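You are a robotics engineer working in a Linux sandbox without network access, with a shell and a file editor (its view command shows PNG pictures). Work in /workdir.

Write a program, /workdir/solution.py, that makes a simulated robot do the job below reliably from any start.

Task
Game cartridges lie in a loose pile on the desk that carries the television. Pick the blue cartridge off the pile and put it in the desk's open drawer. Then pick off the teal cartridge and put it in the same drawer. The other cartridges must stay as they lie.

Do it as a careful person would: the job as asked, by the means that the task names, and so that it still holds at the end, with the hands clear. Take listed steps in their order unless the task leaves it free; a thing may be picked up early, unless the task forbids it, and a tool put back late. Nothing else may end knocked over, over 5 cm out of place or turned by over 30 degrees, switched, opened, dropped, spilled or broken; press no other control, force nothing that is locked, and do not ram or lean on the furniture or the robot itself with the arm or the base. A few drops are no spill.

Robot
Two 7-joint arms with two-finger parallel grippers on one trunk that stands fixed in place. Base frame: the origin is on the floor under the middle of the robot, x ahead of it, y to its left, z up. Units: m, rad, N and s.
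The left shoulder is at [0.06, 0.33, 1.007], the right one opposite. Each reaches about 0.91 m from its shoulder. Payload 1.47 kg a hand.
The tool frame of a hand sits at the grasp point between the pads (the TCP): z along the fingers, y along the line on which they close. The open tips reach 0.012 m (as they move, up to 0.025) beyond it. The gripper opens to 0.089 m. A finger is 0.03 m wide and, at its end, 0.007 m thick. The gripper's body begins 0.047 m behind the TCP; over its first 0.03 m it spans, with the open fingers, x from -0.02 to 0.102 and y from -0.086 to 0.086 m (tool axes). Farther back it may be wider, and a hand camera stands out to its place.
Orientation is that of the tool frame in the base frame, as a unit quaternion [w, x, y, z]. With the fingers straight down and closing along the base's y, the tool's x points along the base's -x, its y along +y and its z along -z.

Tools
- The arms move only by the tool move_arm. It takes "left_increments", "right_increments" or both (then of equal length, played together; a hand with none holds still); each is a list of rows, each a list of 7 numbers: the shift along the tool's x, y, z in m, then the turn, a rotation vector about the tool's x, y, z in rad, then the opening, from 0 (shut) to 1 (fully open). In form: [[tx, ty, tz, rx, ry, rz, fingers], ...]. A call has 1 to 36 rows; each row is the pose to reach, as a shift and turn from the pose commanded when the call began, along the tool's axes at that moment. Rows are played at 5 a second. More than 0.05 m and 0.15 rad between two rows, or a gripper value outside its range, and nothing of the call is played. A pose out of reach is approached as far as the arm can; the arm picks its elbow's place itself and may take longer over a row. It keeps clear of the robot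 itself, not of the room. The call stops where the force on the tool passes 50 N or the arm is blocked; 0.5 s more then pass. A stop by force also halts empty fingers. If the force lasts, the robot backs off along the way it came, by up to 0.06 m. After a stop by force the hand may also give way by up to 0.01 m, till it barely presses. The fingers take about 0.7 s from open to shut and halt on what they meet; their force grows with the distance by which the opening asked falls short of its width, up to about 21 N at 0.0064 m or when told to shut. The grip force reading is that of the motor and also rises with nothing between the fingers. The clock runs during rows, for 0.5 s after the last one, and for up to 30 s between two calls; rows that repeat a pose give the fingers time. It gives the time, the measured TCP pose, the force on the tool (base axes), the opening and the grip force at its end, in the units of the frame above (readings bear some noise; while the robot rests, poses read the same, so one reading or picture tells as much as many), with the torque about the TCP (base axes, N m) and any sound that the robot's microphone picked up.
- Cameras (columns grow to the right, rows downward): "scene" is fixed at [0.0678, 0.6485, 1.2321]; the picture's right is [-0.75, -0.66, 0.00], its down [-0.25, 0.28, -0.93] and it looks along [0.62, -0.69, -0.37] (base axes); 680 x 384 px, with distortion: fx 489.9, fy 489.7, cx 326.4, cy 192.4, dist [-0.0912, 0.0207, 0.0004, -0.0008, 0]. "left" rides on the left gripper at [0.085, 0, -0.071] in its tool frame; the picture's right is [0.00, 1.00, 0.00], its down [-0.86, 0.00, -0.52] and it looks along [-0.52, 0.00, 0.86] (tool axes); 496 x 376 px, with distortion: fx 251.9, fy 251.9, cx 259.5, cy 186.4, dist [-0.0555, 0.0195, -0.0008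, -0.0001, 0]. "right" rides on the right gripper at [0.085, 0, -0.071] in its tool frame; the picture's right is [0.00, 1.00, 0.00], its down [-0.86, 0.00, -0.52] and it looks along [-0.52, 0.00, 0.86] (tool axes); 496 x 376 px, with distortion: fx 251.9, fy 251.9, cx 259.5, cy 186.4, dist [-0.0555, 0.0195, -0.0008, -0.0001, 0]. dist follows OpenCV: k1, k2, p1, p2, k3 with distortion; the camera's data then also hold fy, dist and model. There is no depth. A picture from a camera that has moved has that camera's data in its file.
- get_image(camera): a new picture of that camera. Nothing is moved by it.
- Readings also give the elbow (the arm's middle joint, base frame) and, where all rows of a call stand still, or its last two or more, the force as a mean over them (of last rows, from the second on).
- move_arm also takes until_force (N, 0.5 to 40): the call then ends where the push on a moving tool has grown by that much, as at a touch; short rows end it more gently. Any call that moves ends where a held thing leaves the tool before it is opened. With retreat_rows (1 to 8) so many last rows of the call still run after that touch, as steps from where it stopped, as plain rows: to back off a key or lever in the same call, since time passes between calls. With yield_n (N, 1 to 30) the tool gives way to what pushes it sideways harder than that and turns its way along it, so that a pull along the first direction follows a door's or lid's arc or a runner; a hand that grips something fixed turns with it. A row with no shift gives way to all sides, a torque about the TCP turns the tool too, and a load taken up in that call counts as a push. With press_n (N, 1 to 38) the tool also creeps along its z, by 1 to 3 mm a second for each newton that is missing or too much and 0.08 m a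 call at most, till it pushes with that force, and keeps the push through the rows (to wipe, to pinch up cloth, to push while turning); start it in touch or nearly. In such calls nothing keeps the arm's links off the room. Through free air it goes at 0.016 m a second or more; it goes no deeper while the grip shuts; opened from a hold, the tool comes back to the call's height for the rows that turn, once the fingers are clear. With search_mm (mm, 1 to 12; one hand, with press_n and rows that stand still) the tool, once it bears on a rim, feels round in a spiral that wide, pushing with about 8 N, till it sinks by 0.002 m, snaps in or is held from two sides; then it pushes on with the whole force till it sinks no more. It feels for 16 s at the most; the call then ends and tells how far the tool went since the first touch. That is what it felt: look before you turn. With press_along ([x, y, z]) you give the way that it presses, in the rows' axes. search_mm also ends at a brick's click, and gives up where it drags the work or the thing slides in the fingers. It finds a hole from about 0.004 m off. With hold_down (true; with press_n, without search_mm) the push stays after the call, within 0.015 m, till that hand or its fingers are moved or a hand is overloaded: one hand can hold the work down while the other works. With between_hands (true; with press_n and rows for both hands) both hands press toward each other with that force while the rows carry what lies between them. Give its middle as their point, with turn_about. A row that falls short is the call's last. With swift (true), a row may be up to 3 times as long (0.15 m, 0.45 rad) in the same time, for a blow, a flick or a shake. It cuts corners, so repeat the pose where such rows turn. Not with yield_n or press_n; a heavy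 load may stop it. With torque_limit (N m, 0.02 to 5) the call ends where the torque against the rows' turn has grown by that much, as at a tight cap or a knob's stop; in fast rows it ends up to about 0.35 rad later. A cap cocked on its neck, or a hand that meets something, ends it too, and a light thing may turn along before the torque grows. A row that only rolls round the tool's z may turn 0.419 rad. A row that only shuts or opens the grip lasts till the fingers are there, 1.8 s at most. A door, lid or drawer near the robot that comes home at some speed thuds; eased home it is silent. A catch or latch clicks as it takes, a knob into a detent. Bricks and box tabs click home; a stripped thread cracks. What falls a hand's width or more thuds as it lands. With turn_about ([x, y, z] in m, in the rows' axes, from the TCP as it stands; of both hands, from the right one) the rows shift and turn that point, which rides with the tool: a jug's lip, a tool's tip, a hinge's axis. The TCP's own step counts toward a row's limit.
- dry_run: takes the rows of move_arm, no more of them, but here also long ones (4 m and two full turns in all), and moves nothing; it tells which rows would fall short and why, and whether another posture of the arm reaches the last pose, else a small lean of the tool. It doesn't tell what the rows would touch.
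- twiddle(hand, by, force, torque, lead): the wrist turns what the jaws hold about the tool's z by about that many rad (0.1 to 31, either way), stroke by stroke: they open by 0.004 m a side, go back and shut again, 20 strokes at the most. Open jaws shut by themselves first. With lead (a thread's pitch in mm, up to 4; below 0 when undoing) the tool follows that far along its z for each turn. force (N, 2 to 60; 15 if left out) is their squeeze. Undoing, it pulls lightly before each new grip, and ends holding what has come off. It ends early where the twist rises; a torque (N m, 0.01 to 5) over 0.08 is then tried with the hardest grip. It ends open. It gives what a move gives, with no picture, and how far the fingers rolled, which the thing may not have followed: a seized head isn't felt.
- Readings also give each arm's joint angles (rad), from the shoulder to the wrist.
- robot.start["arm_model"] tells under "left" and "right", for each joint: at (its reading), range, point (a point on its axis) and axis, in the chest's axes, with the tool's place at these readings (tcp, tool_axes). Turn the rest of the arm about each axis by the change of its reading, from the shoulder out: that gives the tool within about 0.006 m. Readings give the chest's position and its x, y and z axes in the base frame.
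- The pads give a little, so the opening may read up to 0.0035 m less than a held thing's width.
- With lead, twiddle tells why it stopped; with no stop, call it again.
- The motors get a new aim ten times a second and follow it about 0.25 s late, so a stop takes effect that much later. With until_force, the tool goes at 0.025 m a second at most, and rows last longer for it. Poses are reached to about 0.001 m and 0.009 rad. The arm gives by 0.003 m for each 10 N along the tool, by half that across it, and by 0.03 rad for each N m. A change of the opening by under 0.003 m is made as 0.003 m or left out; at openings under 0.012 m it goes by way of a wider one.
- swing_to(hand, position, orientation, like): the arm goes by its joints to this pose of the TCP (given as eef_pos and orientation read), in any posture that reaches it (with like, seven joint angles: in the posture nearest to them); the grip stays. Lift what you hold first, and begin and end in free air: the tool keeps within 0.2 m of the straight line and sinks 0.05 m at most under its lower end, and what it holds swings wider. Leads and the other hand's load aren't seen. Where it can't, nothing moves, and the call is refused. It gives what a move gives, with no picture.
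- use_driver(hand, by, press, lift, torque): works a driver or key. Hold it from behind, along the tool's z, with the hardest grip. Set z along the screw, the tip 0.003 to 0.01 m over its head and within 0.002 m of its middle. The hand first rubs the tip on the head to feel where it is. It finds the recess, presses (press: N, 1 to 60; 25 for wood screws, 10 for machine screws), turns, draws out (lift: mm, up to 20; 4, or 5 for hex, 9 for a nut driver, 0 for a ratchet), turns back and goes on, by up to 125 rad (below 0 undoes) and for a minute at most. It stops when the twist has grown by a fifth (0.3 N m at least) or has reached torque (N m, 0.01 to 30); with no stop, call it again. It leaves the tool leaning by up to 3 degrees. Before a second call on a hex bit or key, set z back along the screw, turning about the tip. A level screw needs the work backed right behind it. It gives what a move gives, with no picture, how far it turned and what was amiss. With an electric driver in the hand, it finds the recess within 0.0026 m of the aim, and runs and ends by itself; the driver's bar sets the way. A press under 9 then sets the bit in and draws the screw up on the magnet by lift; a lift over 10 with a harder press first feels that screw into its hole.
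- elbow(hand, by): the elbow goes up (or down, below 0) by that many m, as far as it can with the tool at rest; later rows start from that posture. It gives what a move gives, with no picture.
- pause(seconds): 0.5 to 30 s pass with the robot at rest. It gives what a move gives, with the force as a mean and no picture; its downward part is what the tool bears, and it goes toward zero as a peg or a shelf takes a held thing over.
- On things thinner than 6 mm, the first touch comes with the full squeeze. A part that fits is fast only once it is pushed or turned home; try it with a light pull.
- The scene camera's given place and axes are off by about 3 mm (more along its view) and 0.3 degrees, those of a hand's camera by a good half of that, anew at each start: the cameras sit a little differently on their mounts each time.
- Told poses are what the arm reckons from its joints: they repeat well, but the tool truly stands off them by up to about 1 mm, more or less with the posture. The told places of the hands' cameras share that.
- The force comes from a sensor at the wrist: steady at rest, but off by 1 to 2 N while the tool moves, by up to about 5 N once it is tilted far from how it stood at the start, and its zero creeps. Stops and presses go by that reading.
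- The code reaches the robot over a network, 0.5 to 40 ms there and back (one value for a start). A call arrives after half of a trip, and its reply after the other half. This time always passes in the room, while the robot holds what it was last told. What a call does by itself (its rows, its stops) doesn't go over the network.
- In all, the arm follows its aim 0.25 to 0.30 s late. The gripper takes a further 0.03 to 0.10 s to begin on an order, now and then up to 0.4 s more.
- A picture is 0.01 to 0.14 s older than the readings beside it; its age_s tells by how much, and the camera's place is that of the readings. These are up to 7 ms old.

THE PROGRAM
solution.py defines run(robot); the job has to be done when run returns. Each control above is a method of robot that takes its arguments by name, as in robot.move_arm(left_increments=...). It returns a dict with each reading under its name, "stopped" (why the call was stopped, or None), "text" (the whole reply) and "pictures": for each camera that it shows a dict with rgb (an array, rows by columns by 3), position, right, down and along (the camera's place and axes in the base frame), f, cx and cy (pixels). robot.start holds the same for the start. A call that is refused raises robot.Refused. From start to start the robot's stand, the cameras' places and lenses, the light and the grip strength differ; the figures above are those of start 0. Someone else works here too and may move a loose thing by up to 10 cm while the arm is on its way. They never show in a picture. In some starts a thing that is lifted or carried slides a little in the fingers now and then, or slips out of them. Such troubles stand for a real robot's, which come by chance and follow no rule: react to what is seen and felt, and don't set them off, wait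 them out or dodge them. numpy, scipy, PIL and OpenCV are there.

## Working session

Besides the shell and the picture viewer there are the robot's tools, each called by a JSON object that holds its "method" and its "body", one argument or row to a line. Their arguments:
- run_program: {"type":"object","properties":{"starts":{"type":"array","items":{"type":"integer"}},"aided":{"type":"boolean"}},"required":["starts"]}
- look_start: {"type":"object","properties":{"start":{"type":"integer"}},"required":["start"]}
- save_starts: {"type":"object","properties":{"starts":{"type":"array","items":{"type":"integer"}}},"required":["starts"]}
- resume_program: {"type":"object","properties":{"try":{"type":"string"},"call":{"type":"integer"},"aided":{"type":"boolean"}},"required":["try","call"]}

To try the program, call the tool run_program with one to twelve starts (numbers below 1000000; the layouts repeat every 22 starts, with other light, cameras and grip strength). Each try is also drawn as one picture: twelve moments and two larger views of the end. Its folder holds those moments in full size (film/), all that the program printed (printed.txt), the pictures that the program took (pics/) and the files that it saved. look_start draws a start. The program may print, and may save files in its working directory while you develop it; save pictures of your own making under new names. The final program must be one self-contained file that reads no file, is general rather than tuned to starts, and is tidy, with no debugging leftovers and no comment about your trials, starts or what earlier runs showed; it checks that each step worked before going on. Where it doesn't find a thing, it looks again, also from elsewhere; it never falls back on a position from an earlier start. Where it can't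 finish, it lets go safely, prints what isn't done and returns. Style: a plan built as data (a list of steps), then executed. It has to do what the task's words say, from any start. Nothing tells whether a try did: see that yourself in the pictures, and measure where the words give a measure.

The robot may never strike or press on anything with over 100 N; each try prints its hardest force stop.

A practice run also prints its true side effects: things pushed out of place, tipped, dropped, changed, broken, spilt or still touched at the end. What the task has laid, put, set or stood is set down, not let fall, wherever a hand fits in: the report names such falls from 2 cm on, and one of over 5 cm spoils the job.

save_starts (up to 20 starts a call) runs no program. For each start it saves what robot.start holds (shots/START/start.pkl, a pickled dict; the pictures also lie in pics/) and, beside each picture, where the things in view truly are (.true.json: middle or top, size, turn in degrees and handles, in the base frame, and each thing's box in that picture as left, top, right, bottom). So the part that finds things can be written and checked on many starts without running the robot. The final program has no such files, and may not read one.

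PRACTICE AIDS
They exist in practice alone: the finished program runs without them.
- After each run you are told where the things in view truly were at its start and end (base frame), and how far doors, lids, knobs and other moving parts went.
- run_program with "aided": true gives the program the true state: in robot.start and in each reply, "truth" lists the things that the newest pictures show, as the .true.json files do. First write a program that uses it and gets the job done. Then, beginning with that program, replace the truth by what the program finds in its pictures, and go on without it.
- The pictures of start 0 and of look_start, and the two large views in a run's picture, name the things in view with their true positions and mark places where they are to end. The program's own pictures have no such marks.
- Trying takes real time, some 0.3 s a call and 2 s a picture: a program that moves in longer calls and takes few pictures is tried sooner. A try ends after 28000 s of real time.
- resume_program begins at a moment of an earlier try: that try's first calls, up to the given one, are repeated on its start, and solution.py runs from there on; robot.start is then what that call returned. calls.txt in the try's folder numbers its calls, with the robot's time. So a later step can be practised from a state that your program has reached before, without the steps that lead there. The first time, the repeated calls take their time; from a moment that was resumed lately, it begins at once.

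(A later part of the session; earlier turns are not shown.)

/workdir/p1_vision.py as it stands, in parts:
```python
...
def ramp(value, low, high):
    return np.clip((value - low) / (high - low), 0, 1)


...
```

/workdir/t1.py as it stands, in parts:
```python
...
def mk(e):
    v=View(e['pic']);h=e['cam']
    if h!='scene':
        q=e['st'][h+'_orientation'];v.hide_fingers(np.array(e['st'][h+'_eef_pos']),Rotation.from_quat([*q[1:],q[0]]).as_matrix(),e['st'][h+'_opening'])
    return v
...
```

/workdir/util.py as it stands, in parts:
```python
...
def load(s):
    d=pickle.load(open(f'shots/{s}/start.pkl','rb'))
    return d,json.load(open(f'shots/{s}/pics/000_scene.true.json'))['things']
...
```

```bash
cd /workdir && ls && cat p1_vision.py && cat t1.py
```

```text
base_explore.py
col.py
dump.py
kin.py
mont.py
mont2.py
p1_vision.py
pics
r1.py
r2.py
runs
shots
show.py
show2.py
solution.py
start0
t1.py
tomo.py
util.py
view
"""Put the blue, then the teal game cartridge from the pile into the desk's open drawer.

The right hand does the work. It leans away from the shoulder to reach, with its camera on the
upper side. A cartridge on a pile offers the fingers only a few millimetres, so it is first laid
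across a corner of the one below, where they can pass its whole edge, and only then carried.
"""
from dataclasses import dataclass, replace
from itertools import combinations, product

import cv2
import numpy as np
from scipy.optimize import least_squares
from scipy.spatial.transform import Rotation

UP = np.array([0.0, 0.0, 1.0])
CARTRIDGE = np.array([0.075, 0.070, 0.012])     # length, width, thickness
THICK = CARTRIDGE[2]
HUES = {"blue": 219.0, "teal": 182.0}           # of the shells, in degrees


class Trouble(Exception):
    """A step did not work."""


# ---------------------------------------------------------------- geometry

def level(angle):
    """Horizontal unit vector at this angle from the base's x."""
    return np.array([np.cos(angle), np.sin(angle), 0.0])


def bearing(vector):
    return float(np.arctan2(vector[1], vector[0]))


def wrap(angle, period=2 * np.pi):
    return (angle + period / 2) % period - period / 2


def turned(vector):
    return Rotation.from_rotvec(vector).as_matrix()


def ramp(value, low, high):
    return np.clip((value - low) / (high - low), 0, 1)


def block(xs, ys, zs):
    return np.array(list(product(xs, ys, zs)), float)


def tip_reach(opening):
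    """How far the finger tips stand beyond the TCP: they swing out as they shut."""
    return np.sqrt(0.055 ** 2 - (opening / 2 - 0.0089) ** 2) - 0.0300


@dataclass
class Box:
    """A cartridge's pose; the columns of axes run along its length, width and thickness."""
    centre: np.ndarray
    axes: np.ndarray
    score: float = 0.0

    def points(self, local):
        return self.centre + local @ self.axes.T

    def corners(self):
        return self.points(block((-.5, .5), (-.5, .5), (-.5, .5)) * CARTRIDGE)

    def moved(self, change):
        return Box(self.centre + change[:3], turned(change[3:6]) @ self.axes, self.score)

    @property
    def slope(self):
        return float(np.arccos(min(1.0, abs(self.axes[2, 2]))))


def flat_box(centre, yaw):
    return Box(np.array(centre, float), turned(yaw * UP))


def outline(inset, count):
    """Points round a cartridge's top face, so far inside its edge."""
    a, b = CARTRIDGE[:2] / 2 - inset
    t = np.linspace(-1, 1, count, endpoint=False)
    one = np.ones(count)
    x, y = np.r_[a * t, a * one, -a * t, -a * one], np.r_[-b * one, b * t, b * one, -b * t]
    return np.c_[x, y, np.full(4 * count, THICK / 2)]


# ---------------------------------------------------------------- pictures

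class View:
    """A white-balanced picture with its camera, and which of its pixels are free to use."""

    def __init__(self, picture):
        self.position = np.array(picture["position"], float)
        self.axes = np.array([picture[k] for k in ("right", "down", "along")], float)
        self.focal = np.array([picture["f"], picture.get("fy", picture["f"])], float)
        self.middle = np.array([picture["cx"], picture["cy"]], float)
        self.dist = np.array(picture.get("dist", np.zeros(5)), float)
        rgb = cv2.GaussianBlur(np.asarray(picture["rgb"], np.float32) / 255, (0, 0), 0.7) + 0.01
        high, low = rgb.max(2), rgb.min(2)
        grey = (high > 0.3) & (high < 0.97) & (low > 0.78 * high)
        if grey.mean() > 0.04:
            white = np.median(rgb[grey], 0)
            rgb = rgb * (white.mean() / white)
        self.rgb = rgb
        self.hue, self.saturation, self.value = cv2.split(cv2.cvtColor(rgb, cv2.COLOR_RGB2HSV))
        self.free = np.ones(rgb.shape[:2], np.float32)

    def project(self, points):
        local = (points - self.position) @ self.axes.T
        depth = np.maximum(local[..., 2], 1e-3)
        x, y = np.clip(local[..., 0] / depth, -3, 3), np.clip(local[..., 1] / depth, -3, 3)
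        k1, k2, p1, p2, k3 = self.dist
        r = x * x + y * y
        gain = 1 + r * (k1 + r * (k2 + r * k3))
        bent = np.stack([x * gain + 2 * p1 * x * y + p2 * (r + 2 * x * x),
                         y * gain + p1 * (r + 2 * y * y) + 2 * p2 * x * y], -1)
        return bent * self.focal + self.middle

    def ray(self, pixel):
        bent = ((np.asarray(pixel, float) - self.middle) / self.focal).reshape(1, 1, 2)
        ray = np.r_[cv2.undistortPoints(bent, np.eye(3), self.dist).ravel(), 1] @ self.axes
        return ray / np.linalg.norm(ray)

    def pixel_size(self, point):
        return float((point - self.position) @ self.axes[2]) / self.focal[0]

    def silhouette(self, points, grow=0):
        mask = np.zeros(self.free.shape, np.uint8)
        hull = cv2.convexHull(np.round(self.project(points)).astype(np.int32))
        cv2.fillConvexPoly(mask, hull, 1)
        return cv2.dilate(mask, np.ones((2 * grow + 1,) * 2, np.uint8)) > 0

    def hide_fingers(self, tcp, axes, opening):
        for side in (-1, 1):
            inner = side * opening / 2
            finger = block((-.016, .016), (inner, inner + side * .012), (-.02, tip_reach(opening)))
            link = block((-.016, .016), (inner - side * .008, inner + side * .04), (-.055, -.014))
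            for part in (finger, link):
                self.free[self.silhouette(tcp + part @ axes.T, 4)] = 0
        self.free[-10:] = 0

    def coloured(self, hue):
        """How much each pixel has this hue, from 0 to 1."""
        near = ramp(np.abs(wrap(self.hue - hue, 360)), 24, 12)
        return (near * ramp(self.saturation, .2, .42) * ramp(self.value, .08, .16)).astype(np.float32)


def sample(image, pixels):
    """The image at these (column, row) places; zero outside it."""
    grid = pixels.reshape(-1, pixels.shape[-2], 2).astype(np.float32)
    values = cv2.remap(image, grid, None, cv2.INTER_LINEAR, borderValue=0)
    return values.reshape(pixels.shape[:-1] + image.shape[2:])


# ---------------------------------------------------------------- finding cartridges

def shell_scores(layers, centres, axes):
    """For many poses: is the rim of the shell's colour, and the ground just beyond it not?"""
    rim, beyond = outline(0.0032, 8), outline(-0.0032, 8)
    total = 0
    for view, colour, free in layers:
        eye = np.einsum("nij,ni->nj", axes, view.position - centres)
        facing = (np.abs(beyond[:, :2]) > CARTRIDGE[:2] / 2) & (beyond[:, :2] * eye[:, None, :2] > 0) \
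            & (np.abs(eye[:, None, :2]) > CARTRIDGE[:2] / 2)
        outside = beyond - THICK * facing.any(2)[..., None] * UP
        flank = outline(0, 8) - THICK / 2 * UP
        for local, weight in ((rim, 1.0), (flank, 0.5 * facing.any(2)), (outside, -1.0)):
            pixels = view.project(centres[:, None] + local @ axes.transpose(0, 2, 1))
            total = total + (weight * (sample(colour, pixels) - 0.3) * sample(free, pixels)).mean(1)
    return total / len(layers)


def search_box(layers, seed, spread, count=1500, rounds=7):
    """Best pose near the seed; spread bounds the shift (3) and the turn (3)."""
    rng = np.random.default_rng(0)
    spread = np.array(spread, float)
    changes = rng.uniform(-1, 1, (3 * count, 6)) * spread
    changes[0] = 0
    step = np.minimum(spread / 4, [.003, .003, .004, .08, .08, .08])
    for _ in range(rounds):
        scores = shell_scores(layers, seed.centre + changes[:, :3], turned(changes[:, 3:]) @ seed.axes)
        best = changes[np.argsort(-scores)[:30]]
        changes = best[rng.integers(0, 30, count)] + rng.normal(size=(count, 6)) * step
        changes[:30] = best
        step = step * 0.7
    return replace(seed.moved(best[0]), score=float(scores.max()))


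def edge_points(view, box, reach):
    """Where the picture shows the box's edges: points on the box, their pixels and normals."""
    along = np.linspace(-0.46, 0.46, 16)
    eye = (view.position - box.centre) @ box.axes
    local, tangent = [], []
    for axis, side in product((0, 1), (-1, 1)):
        shows_flank = side * eye[axis] > CARTRIDGE[axis] / 2
        edge = np.zeros((len(along), 3))
        edge[:, axis], edge[:, 1 - axis], edge[:, 2] = side / 2, along, -.5 if shows_flank else .5
        local.append(edge * CARTRIDGE)
        tangent.append(np.tile(np.eye(3)[1 - axis] * 1e-3, (len(along), 1)))
    local, tangent = np.vstack(local), np.vstack(tangent)
    pixels = view.project(box.points(local))
    normal = (view.project(box.points(local + tangent)) - pixels) @ [[0, 1], [-1, 0]]
    normal /= np.linalg.norm(normal, axis=1)[:, None]
    normal *= np.sign(((pixels - view.project(box.centre)) * normal).sum(1))[:, None]
    steps = np.arange(-reach - 1, reach + 1.01, 0.25)
    line = pixels[:, None] + steps[:, None] * normal[:, None]
    profile = sample(view.rgb, line)
    profile = profile - 0.6 * profile.mean(2, keepdims=True)
    change = np.linalg.norm(profile[:, 8:] - profile[:, :-8], axis=2)
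    peak = change.argmax(1)
    seen = sample(view.free, line).min(1) > 0.99
    found = seen & (change.max(1) > 0.03) & (peak > 0) & (peak < change.shape[1] - 1)
    targets = pixels + steps[4 + peak][:, None] * normal
    return local[found], targets[found], normal[found], int(seen.sum())


def snap_to_edges(views, box, free):
    """Refine the free ones of the pose's six numbers; the score is the share of edge that fits."""
    def change(values):
        full = np.zeros(6)
        full[free] = values
        return full

    def misfit(values):
        moved = box.moved(change(values))
        return np.concatenate([((view.project(moved.points(local)) - targets) * normal).sum(1)
                               for view, (local, targets, normal, _) in zip(views, edges)])

    for reach in (4, 3, 2.5):
        edges = [edge_points(view, box, reach) for view in views]
        if sum(len(edge[0]) for edge in edges) < 12:
            return replace(box, score=0.0)
        fit = least_squares(misfit, np.zeros(len(free)), loss="cauchy", f_scale=0.6,
                            x_scale=np.array([1, 1, 1, 25, 25, 25])[free] * 1e-3)
        box = box.moved(change(fit.x))
    return replace(box, score=float((np.abs(fit.fun) < 1.0).sum() / sum(edge[3] for edge in edges)))


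def colour_layers(views, hue):
    return [(view, view.coloured(hue), view.free) for view in views]


def spot_cartridge(views, hue):
    """Rough poses, best first, of what has a cartridge's size and this hue in two of the views."""
    layers = colour_layers(views, hue)
    blobs = []
    for view, colour, free in layers:
        mask = cv2.morphologyEx((colour * free > 0.5).astype(np.uint8), cv2.MORPH_CLOSE, np.ones((3, 3)))
        shapes = [cv2.minEnclosingCircle(c) for c in
                  cv2.findContours(mask, cv2.RETR_EXTERNAL, cv2.CHAIN_APPROX_SIMPLE)[0]]
        blobs.append([(view, view.ray(middle), 2 * radius) for middle, radius in shapes if radius > 6])
    seeds = []
    for first, second in combinations(blobs, 2):
        for pair in product(first, second):
            across = [np.eye(3) - np.outer(ray, ray) for _, ray, _ in pair]
            point = np.linalg.lstsq(sum(across), sum(a @ b[0].position for a, b in zip(across, pair)),
                                    rcond=None)[0]
            gap = np.linalg.norm(across[0] @ (point - pair[0][0].position))
            sizes = [view.pixel_size(point) * size for view, _, size in pair]
            if gap < 0.015 and 0.055 < min(sizes) and max(sizes) < 0.14 and np.linalg.norm(point[:2]) < 1.2 \
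                    and all(np.linalg.norm(point - seed) > 0.012 for seed in seeds):
                seeds.append(point)
    boxes = [search_box(layers, flat_box(seed, 0), [.02, .02, .025, 0, 0, np.pi / 2], 700, 5) for seed in seeds]
    return sorted(boxes, key=lambda box: -box.score)


def measure_cartridge(views, hue, rough):
    """The exact pose from near views, or None if no such cartridge lies there."""
    layers = colour_layers(views, hue)
    start = flat_box(rough.centre, bearing(rough.axes[:, 0]))
    flat = search_box(layers, start, [.02, .02, .015, 0, 0, np.pi / 4])
    askew = search_box(layers, flat, [.008, .008, .008, .5, .5, .15], rounds=9)
    fits = []
    for box, free in ((flat, [0, 1, 2, 5]), (askew, [0, 1, 2, 3, 4, 5])):
        spread = [.004, .004, .004, 0, 0, .04]
        ways = [search_box(layers, replace(box, axes=box.axes @ turned(quarter * UP)), spread, 300, 5)
                for quarter in (0, np.pi / 2)]
        fits.append(max((snap_to_edges(views, way, free) for way in ways), key=lambda fit: fit.score))
    flat, askew = fits
    best = askew if askew.slope > 0.09 and askew.score > flat.score + 0.04 else flat
    shell = shell_scores(layers, best.centre[None], best.axes[None])[0]
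    return best if best.score > 0.45 and shell > 0.35 else None
import pickle,time,sys
from p1_vision import *
def mk(e):
    v=View(e['pic']);h=e['cam']
    if h!='scene':
        q=e['st'][h+'_orientation'];v.hide_fingers(np.array(e['st'][h+'_eef_pos']),Rotation.from_quat([*q[1:],q[0]]).as_matrix(),e['st'][h+'_opening'])
    return v
def carts(e): return [t for t in e['truth'] if t['name']=='game cartridge']
def err(b,t):
    if b is None: return 'None'
    return '%s y%.1f s%.1f sc%.2f'%(np.round(1000*(b.centre-t['centre']),1),np.degrees(wrap(bearing(b.axes[:,1])-np.radians(t['yaw']),np.pi)),np.degrees(b.slope),b.score)
if __name__=='__main__':
  for s in range(5,17):
    L={e['tag']:e for e in pickle.load(open(f'runs/006_start{s}/log.pkl','rb'))[::-1]}
    t0=time.time();B=spot_cartridge([mk(L[k]) for k in('SL','SR','SS')],HUES['blue']);t1=time.time()
    t=carts(L['SR'])[0]
    print(s,'%.1fs'%(t1-t0),err(B[0],t),[round(b.score,2) for b in B if np.linalg.norm(b.centre-t['centre'])>.03],end=' | ')
    for i,c in enumerate(HUES):
        t=carts(L[f'near1_{i}'])[i]
        b=measure_cartridge([mk(L[f'near{k}_{i}']) for k in(1,2)],HUES[c],flat_box(np.array(t['centre'])+[.005,-.005,.005],1.0))
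        print(err(b,t),end=' | ')
    print('%.1fs'%(time.time()-t1))
```

```bash
cd /workdir && cat base_explore.py && cat kin.py && cat util.py && cat show2.py && cat solution.py | tail -120
```

```text
import numpy as np, pickle, cv2
from scipy.spatial.transform import Rotation as Rot
def ori(head,tilt,up=True):
    h=np.array([np.cos(head),np.sin(head),0])
    z=np.sin(tilt)*h+[0,0,-np.cos(tilt)]
    x=np.cos(tilt)*h+[0,0,np.sin(tilt)]
    if not up:x=-x
    return np.stack([x,np.cross(z,x),z],1)
LOG=open('log.txt','w',buffering=1)
class R:
    def __init__(s,robot):
        s.r=robot;s.st=dict(robot.start);s.op={'left':1.,'right':1.};s.log=[]
    def pose(s,h):
        q=s.st[h+'_orientation'];return np.array(s.st[h+'_eef_pos']),Rot.from_quat([*q[1:],q[0]]).as_matrix()
    def take(s,o):
        s.st.update(o);return o
    def go(s,h,p,Rm=None,op=None,step=0.04,turn=0.12,hold=0,**kw):
        p0,R0=s.pose(h);Rm=R0 if Rm is None else Rm
        if op is not None:s.op[h]=op
        d=R0.T@(np.array(p)-p0);w=Rot.from_matrix(R0.T@Rm).as_rotvec()
        n=int(max(1,np.ceil(np.linalg.norm(d)/step),np.ceil(np.linalg.norm(w)/turn)))
        n=min(n,36-hold)
        rows=[[*(d*k/n),*(w*k/n),s.op[h]] for k in range(1,n+1)];rows+=[rows[-1]]*hold
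        o=s.take(s.r.move_arm(**{h+'_increments':[[float(x) for x in r] for r in rows]},**kw))
        p1,R1=s.pose(h)
        print(file=LOG,*('go',h,np.round(p,4),'err',np.round(1000*(p1-p),1),round(Rot.from_matrix(R1.T@Rm).magnitude(),4),'F',o.get(h+'_wrist_force'),'op',o.get(h+'_opening'),o.get(h+'_grasp_force'),'stop',o['stopped'],'t',o['time_s'],))
        return o
    def pic(s,c,tag):
        o=s.r.get_image(camera=c)
        s.log.append(dict(tag=tag,cam=c,pic=o['pictures'][c],truth=o.get('truth'),st={k:v for k,v in s.st.items() if k not in('pictures','truth')}))
        return o
    def save(s):
        pickle.dump(s.log,open('log.pkl','wb'))
from util import *
from scipy.spatial.transform import Rotation as Rot
from scipy.optimize import least_squares
class Arm:
    def __init__(s,d,hand):
        m=d['arm_model'][hand]; C=np.array(d['chest axes']).T; c=np.array(d['chest position'])
        s.at=np.array(m['at']); s.rng=np.array(m['range'])
        s.pt=np.array(m['point'])@C.T+c; s.ax=np.array(m['axis'])@C.T; s.ax/=np.linalg.norm(s.ax,axis=1)[:,None]
        s.tcp=C@np.array(m['tcp'])+c; s.R=C@np.array(m['tool_axes']).T
    def fk(s,q,pts=False):
        R=np.eye(3);t=np.zeros(3);P=[]
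        for i in range(7):
            P.append(R@s.pt[i]+t)
            Q=Rot.from_rotvec(s.ax[i]*(q[i]-s.at[i])).as_matrix()
            t=t+R@(s.pt[i]-Q@s.pt[i]);R=R@Q
        if pts: return np.array(P+[R@s.tcp+t])
        return R@s.tcp+t,R@s.R
    def ik(s,p,R,q0=None):
        q0=s.at if q0 is None else q0
        def f(q):
            a,B=s.fk(q)
            return np.r_[a-p,0.2*Rot.from_matrix(B@R.T).as_rotvec(),0.0005*(q-q0)]
        r=least_squares(f,np.clip(q0,s.rng[:,0]+.03,s.rng[:,1]-.03),bounds=(s.rng[:,0]+.02,s.rng[:,1]-.02))
        return r.x,np.linalg.norm(r.fun[:6])
def ori(head,tilt,up=True):
    h=np.array([np.cos(head),np.sin(head),0])
    z=np.sin(tilt)*h+[0,0,-np.cos(tilt)]
    x=np.cos(tilt)*h+[0,0,np.sin(tilt)]
    if not up:x=-x
    return np.stack([x,np.cross(z,x),z],1)
if __name__=='__main__':
    d,t=load(0);A=Arm(d,'right')
    P=A.pt
    print(np.linalg.norm(P[3]-P[1]),np.linalg.norm(P[4]-P[3]), A.R.T@(P[4]-A.tcp))
    L=np.linalg.norm(P[3]-P[1])+np.linalg.norm(P[4]-P[3]); w=A.R.T@(P[4]-A.tcp); back=-w[2]; off=np.hypot(w[0],w[1])
    def margin(p,R,sh):
        c=p-back*R[:,2]-sh; al=c@R[:,2]; pe=np.linalg.norm(c-al*R[:,2])
        return L-np.hypot(al,abs(pe-off))
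    for s in [0,1,2]:
        d,t=load(s); b=np.array(t[0]['centre']); o=np.array(t[1]['top'])
        a=np.radians(48);u=np.array([np.cos(a),np.sin(a),0]);v=np.array([np.sin(a),-np.cos(a),0])
        print('start',s,'pick',[(tl,round(margin(b+[0,0,0.015],ori(np.radians(45),np.radians(tl)),P[0]),3)) for tl in range(0,70,10)])
        for hd in [48,38]:
          for uu in [-0.12,-0.08,-0.04,0,0.04]:
            print('  place',hd,uu,[(tl,round(float(margin(o+uu*u-0.03*v+[0,0,0.02],ori(np.radians(hd),np.radians(tl)),P[0])),3)) for tl in range(0,70,10)])
        print('  left',[(tl,round(float(margin(o-0.03*v+[0,0,0.02],ori(np.radians(-20),np.radians(tl)),np.array([.06,.33,1.007]))),3)) for tl in range(0,70,10)])
import pickle,numpy as np,cv2,json
def proj(p,X):
    X=np.atleast_2d(X)-p['position']
    c=np.stack([X@p['right'],X@p['down'],X@p['along']],1)
    x,y=c[:,0]/c[:,2],c[:,1]/c[:,2]
    k1,k2,p1,p2,k3=p['dist']; r=x*x+y*y
    g=1+k1*r+k2*r*r+k3*r**3
    return np.stack([p['f']*(x*g+2*p1*x*y+p2*(r+2*x*x))+p['cx'],p['fy']*(y*g+p1*(r+2*y*y)+2*p2*x*y)+p['cy']],1)
def load(s):
    d=pickle.load(open(f'shots/{s}/start.pkl','rb'))
    return d,json.load(open(f'shots/{s}/pics/000_scene.true.json'))['things']
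def rect(p,o,u,v,ur,vr,res):
    a=np.arange(ur[0],ur[1],res);b=np.arange(vr[0],vr[1],res)
    A,B=np.meshgrid(a,b)
    X=o+A[...,None]*u+B[...,None]*v
    m=proj(p,X.reshape(-1,3)).reshape(*A.shape,2).astype(np.float32)
    return cv2.remap(p['rgb'],m[...,0],m[...,1],cv2.INTER_CUBIC)
import sys,pickle,cv2,numpy as np
runs=sys.argv[1].split(',');tags=sys.argv[2].split(',');sc=float(sys.argv[3]) if len(sys.argv)>3 else 0.7
rows=[]
for r in runs:
    L=pickle.load(open(f'runs/{r}/log.pkl','rb'));ims=[]
    for t in tags:
        e=[e for e in L if e['tag']==t]
        im=cv2.resize(e[-1]['pic']['rgb'],(int(496*sc),int(376*sc)),interpolation=cv2.INTER_AREA) if e else np.zeros((int(376*sc),int(496*sc),3),np.uint8)
        cv2.putText(im,r[4:]+' '+t,(5,15),0,0.5,(255,255,0),1);ims.append(im)
    rows.append(np.hstack(ims))
cv2.imwrite('view/show.png',np.vstack(rows)[...,::-1])
import numpy as np, pickle, cv2
from scipy.spatial.transform import Rotation as Rot
def ori(head,tilt,up=True):
    h=np.array([np.cos(head),np.sin(head),0])
    z=np.sin(tilt)*h+[0,0,-np.cos(tilt)]
    x=np.cos(tilt)*h+[0,0,np.sin(tilt)]
    if not up:x=-x
    return np.stack([x,np.cross(z,x),z],1)
LOG=open('log.txt','w',buffering=1)
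class R:
    def __init__(s,robot):
        s.r=robot;s.st=dict(robot.start);s.op={'left':1.,'right':1.};s.log=[]
    def pose(s,h):
        q=s.st[h+'_orientation'];return np.array(s.st[h+'_eef_pos']),Rot.from_quat([*q[1:],q[0]]).as_matrix()
    def take(s,o):
        s.st.update(o);return o
    def go(s,h,p,Rm=None,op=None,step=0.04,turn=0.12,hold=0,**kw):
        p0,R0=s.pose(h);Rm=R0 if Rm is None else Rm
        if op is not None:s.op[h]=op
        d=R0.T@(np.array(p)-p0);w=Rot.from_matrix(R0.T@Rm).as_rotvec()
        n=int(max(1,np.ceil(np.linalg.norm(d)/step),np.ceil(np.linalg.norm(w)/turn)))
        n=min(n,36-hold)
        rows=[[*(d*k/n),*(w*k/n),s.op[h]] for k in range(1,n+1)];rows+=[rows[-1]]*hold
        o=s.take(s.r.move_arm(**{h+'_increments':[[float(x) for x in r] for r in rows]},**kw))
        p1,R1=s.pose(h)
        print(file=LOG,*('go',h,np.round(p,4),'err',np.round(1000*(p1-p),1),round(Rot.from_matrix(R1.T@Rm).magnitude(),4),'F',o.get(h+'_wrist_force'),'op',o.get(h+'_opening'),o.get(h+'_grasp_force'),'stop',o['stopped'],'t',o['time_s'],))
        return o
    def pic(s,c,tag):
        o=s.r.get_image(camera=c)
        s.log.append(dict(tag=tag,cam=c,pic=o['pictures'][c],truth=o.get('truth'),st={k:v for k,v in s.st.items() if k not in('pictures','truth')}))
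        return o
    def save(s):
        pickle.dump(s.log,open('log.pkl','wb'))
def carts(o):
    return [t for t in o['truth'] if t['name']=='game cartridge']
def run(robot):
    r=R(robot);T=robot.start['truth']
    b=np.array(T[0]['centre']);o=np.array([t for t in T if 'top' in t][0]['top']);teal=np.array(T[2]['centre'])
    Z=np.array([0,0,1.]);X=np.array([1.,0,0])
    hd=np.radians(45);h=np.array([np.cos(hd),np.sin(hd),0]);y=np.array([h[1],-h[0],0])
    Rg=ori(hd,np.radians(36));R0=ori(0,np.radians(36))
    prev=[None]
    def tr(x,tag):
        C=carts(x);rel=np.round(1000*(np.array(C[0]['centre'])-r.pose('right')[0]),0)
        print('  TRUE',tag,x['time_s'],[(t['centre'],t['yaw'],t['tilt']) for t in C][:2],'rel',rel,file=LOG)
        if prev[0] is None or np.abs(rel-prev[0]).max()>2: print(tag,x['time_s'],rel,C[0]['tilt'],'L' if x['stopped'] else '',end='; ');prev[0]=rel
        return x
    r.go('left',[0.38,0.38,1.12])
    r.go('right',b-0.05*h+0.1*Z,Rg);r.pic('right','F1')
    r.go('right',b+0.05*Z,Rg)
    r.go('right',b+0.020*Z,Rg,step=0.005)
    tr(r.go('right',b+0.020*Z,Rg,op=0.65,hold=4),'shut')
    tr(r.go('right',b+0.024*Z,Rg),'up')
    c=teal-0.032*X+0.012*Z
    tr(r.go('right',c+0.024*Z,R0,step=0.02),'turn')
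    tr(r.go('right',c+0.015*Z,R0,step=0.002,until_force=2),'down')
    p,_=r.pose('right');x=r.go('right',p,R0,op=1,hold=4)
    c=np.array(carts(x)[0]['centre'])
    r.go('right',c+0.007*Z-0.003*X,R0,step=0.003,until_force=3);r.pic('right','deep')
    tr(r.go('right',c+0.007*Z-0.003*X,R0,op=0.65,hold=4),'deep')
    for k in range(14):
        x=tr(r.go('right',c+[[0,0,0.06],[-0.03,-0.06,0.06]][k%2],R0,step=0.02),'c')
        if x['right_opening']<0.06:break
    r.save()
```

```bash
cd /workdir && python3 show2.py 006_start5,006_start6,006_start13,006_start14 SL,SR,SS,F1 0.8 && cp view/show.png view/a.png && python3 show2.py 006_start5,006_start6,006_start13,006_start14 D1,D2,near1_0,near2_1 0.8 && cp view/show.png view/b.png
```

```text
(no output)
```

View /workdir/view/a.png

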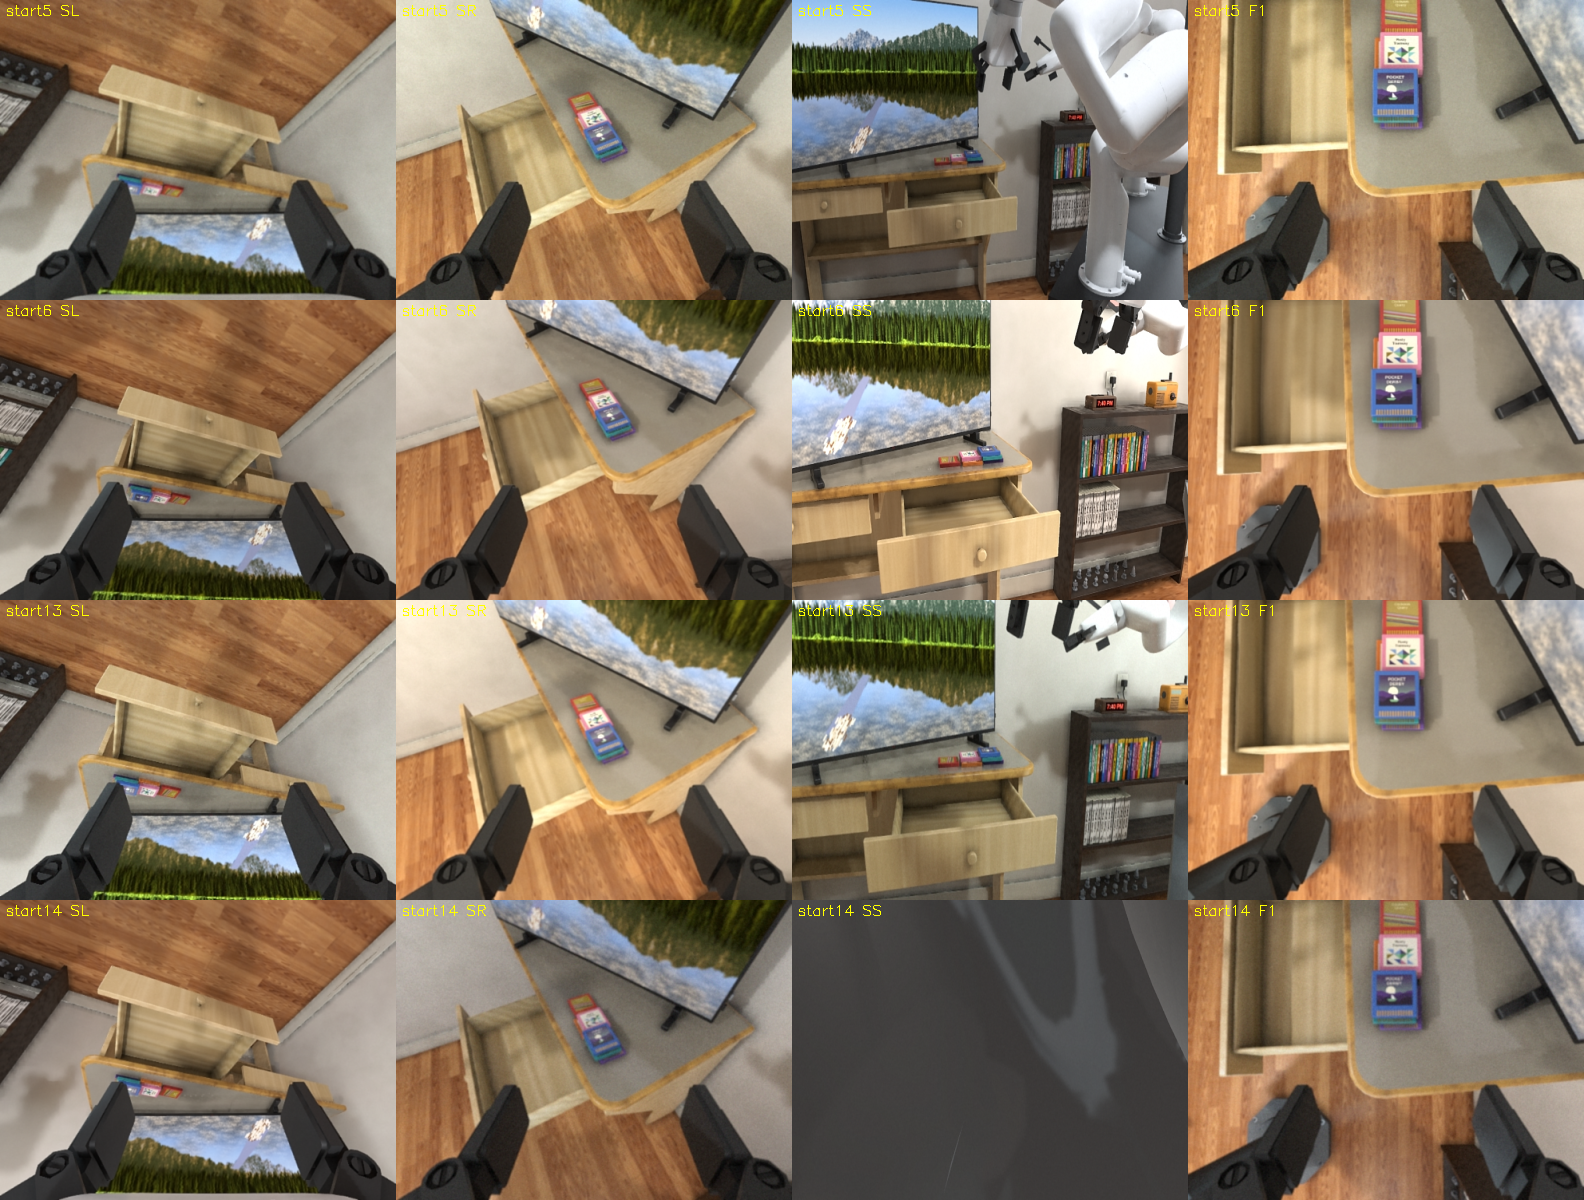

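View /workdir/view/b.png

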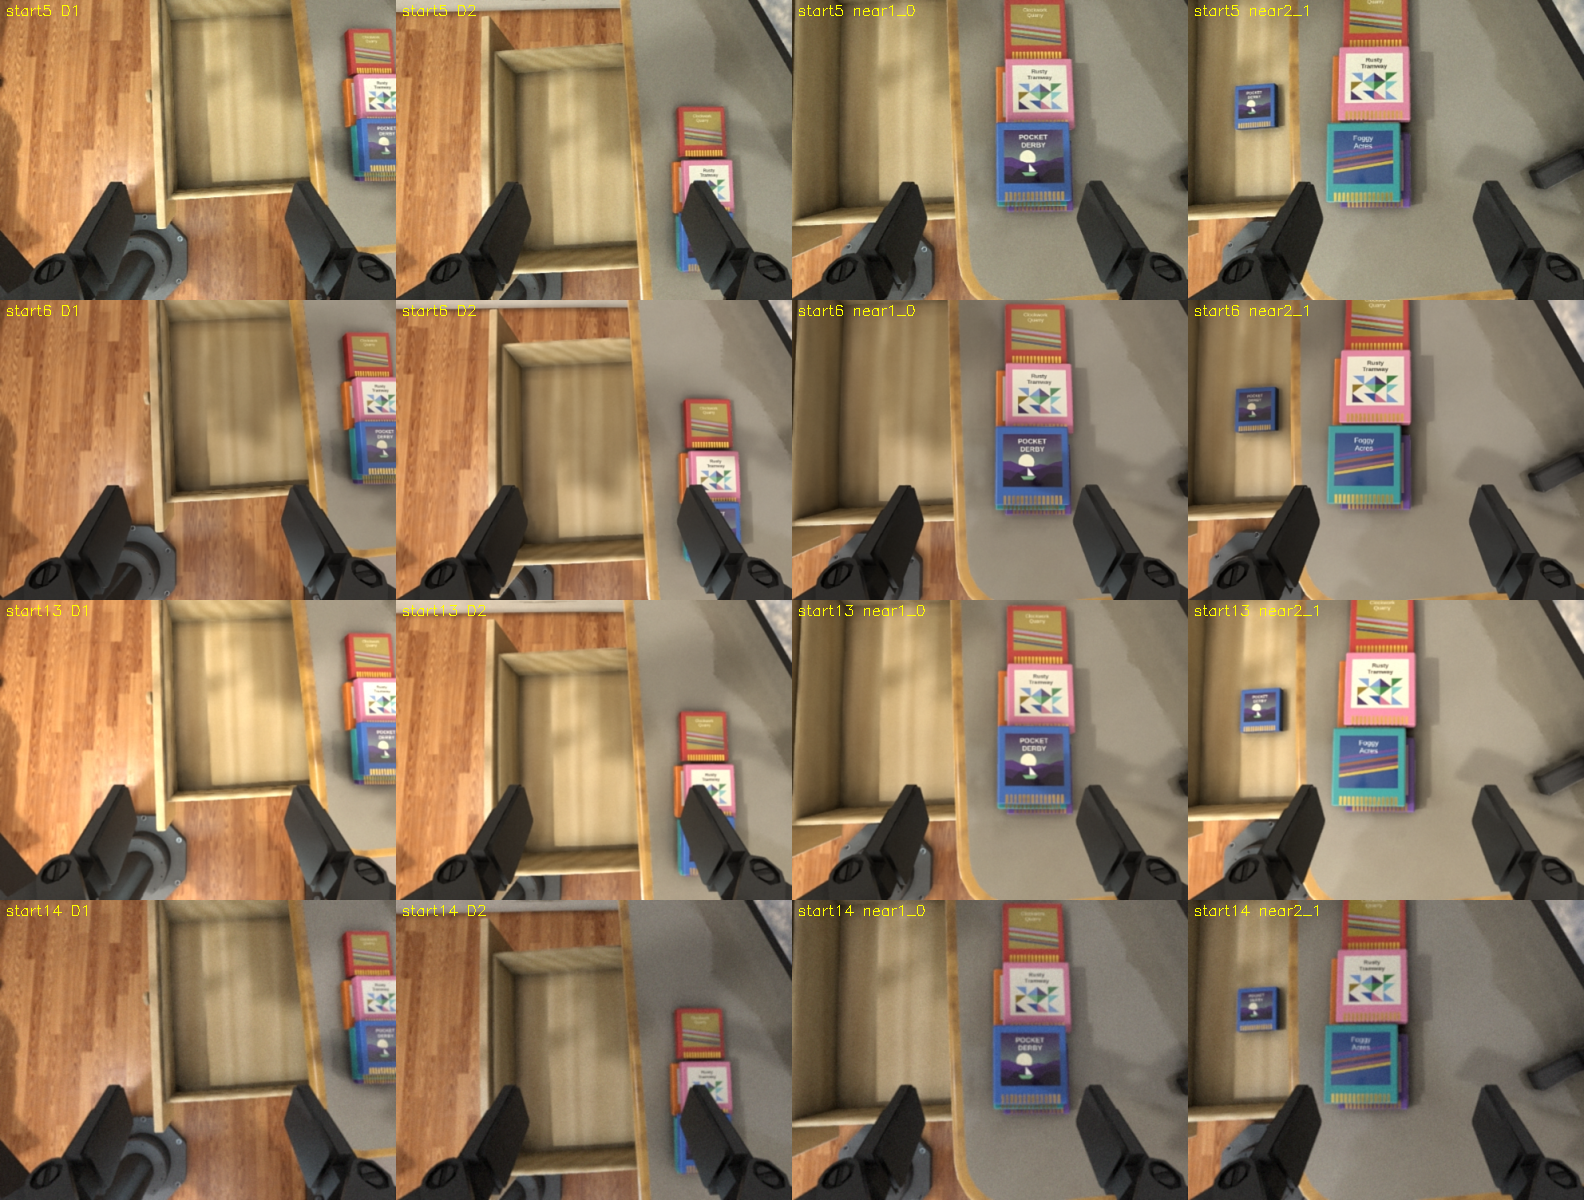

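```bash
cd /workdir && cat > t2.py <<'E'
from t1 import *
rows=[]
for s in range(5,17):
    L={e['tag']:e for e in pickle.load(open(f'runs/006_start{s}/log.pkl','rb'))[::-1]}
    ims=[]
    for k in('SR','F1','D2'):
        v=mk(L[k])
        wood=ramp(v.hue,28,35)*ramp(v.hue,62,52)*ramp(v.saturation,.12,.2)*v.free
        grey=ramp(v.saturation,.26,.16)*ramp(v.value,.1,.2)*v.free
        ims.append(cv2.resize(np.dstack([grey,wood,1-v.free]),None,fx=.5,fy=.5,interpolation=cv2.INTER_AREA))
    rows.append(np.hstack(ims))
im=np.hstack([np.vstack(rows[:6]),np.vstack(rows[6:])])
cv2.imwrite('view/a.png',(im*255).astype(np.uint8))
E
python3 t2.py
```

```text
(no output)
```

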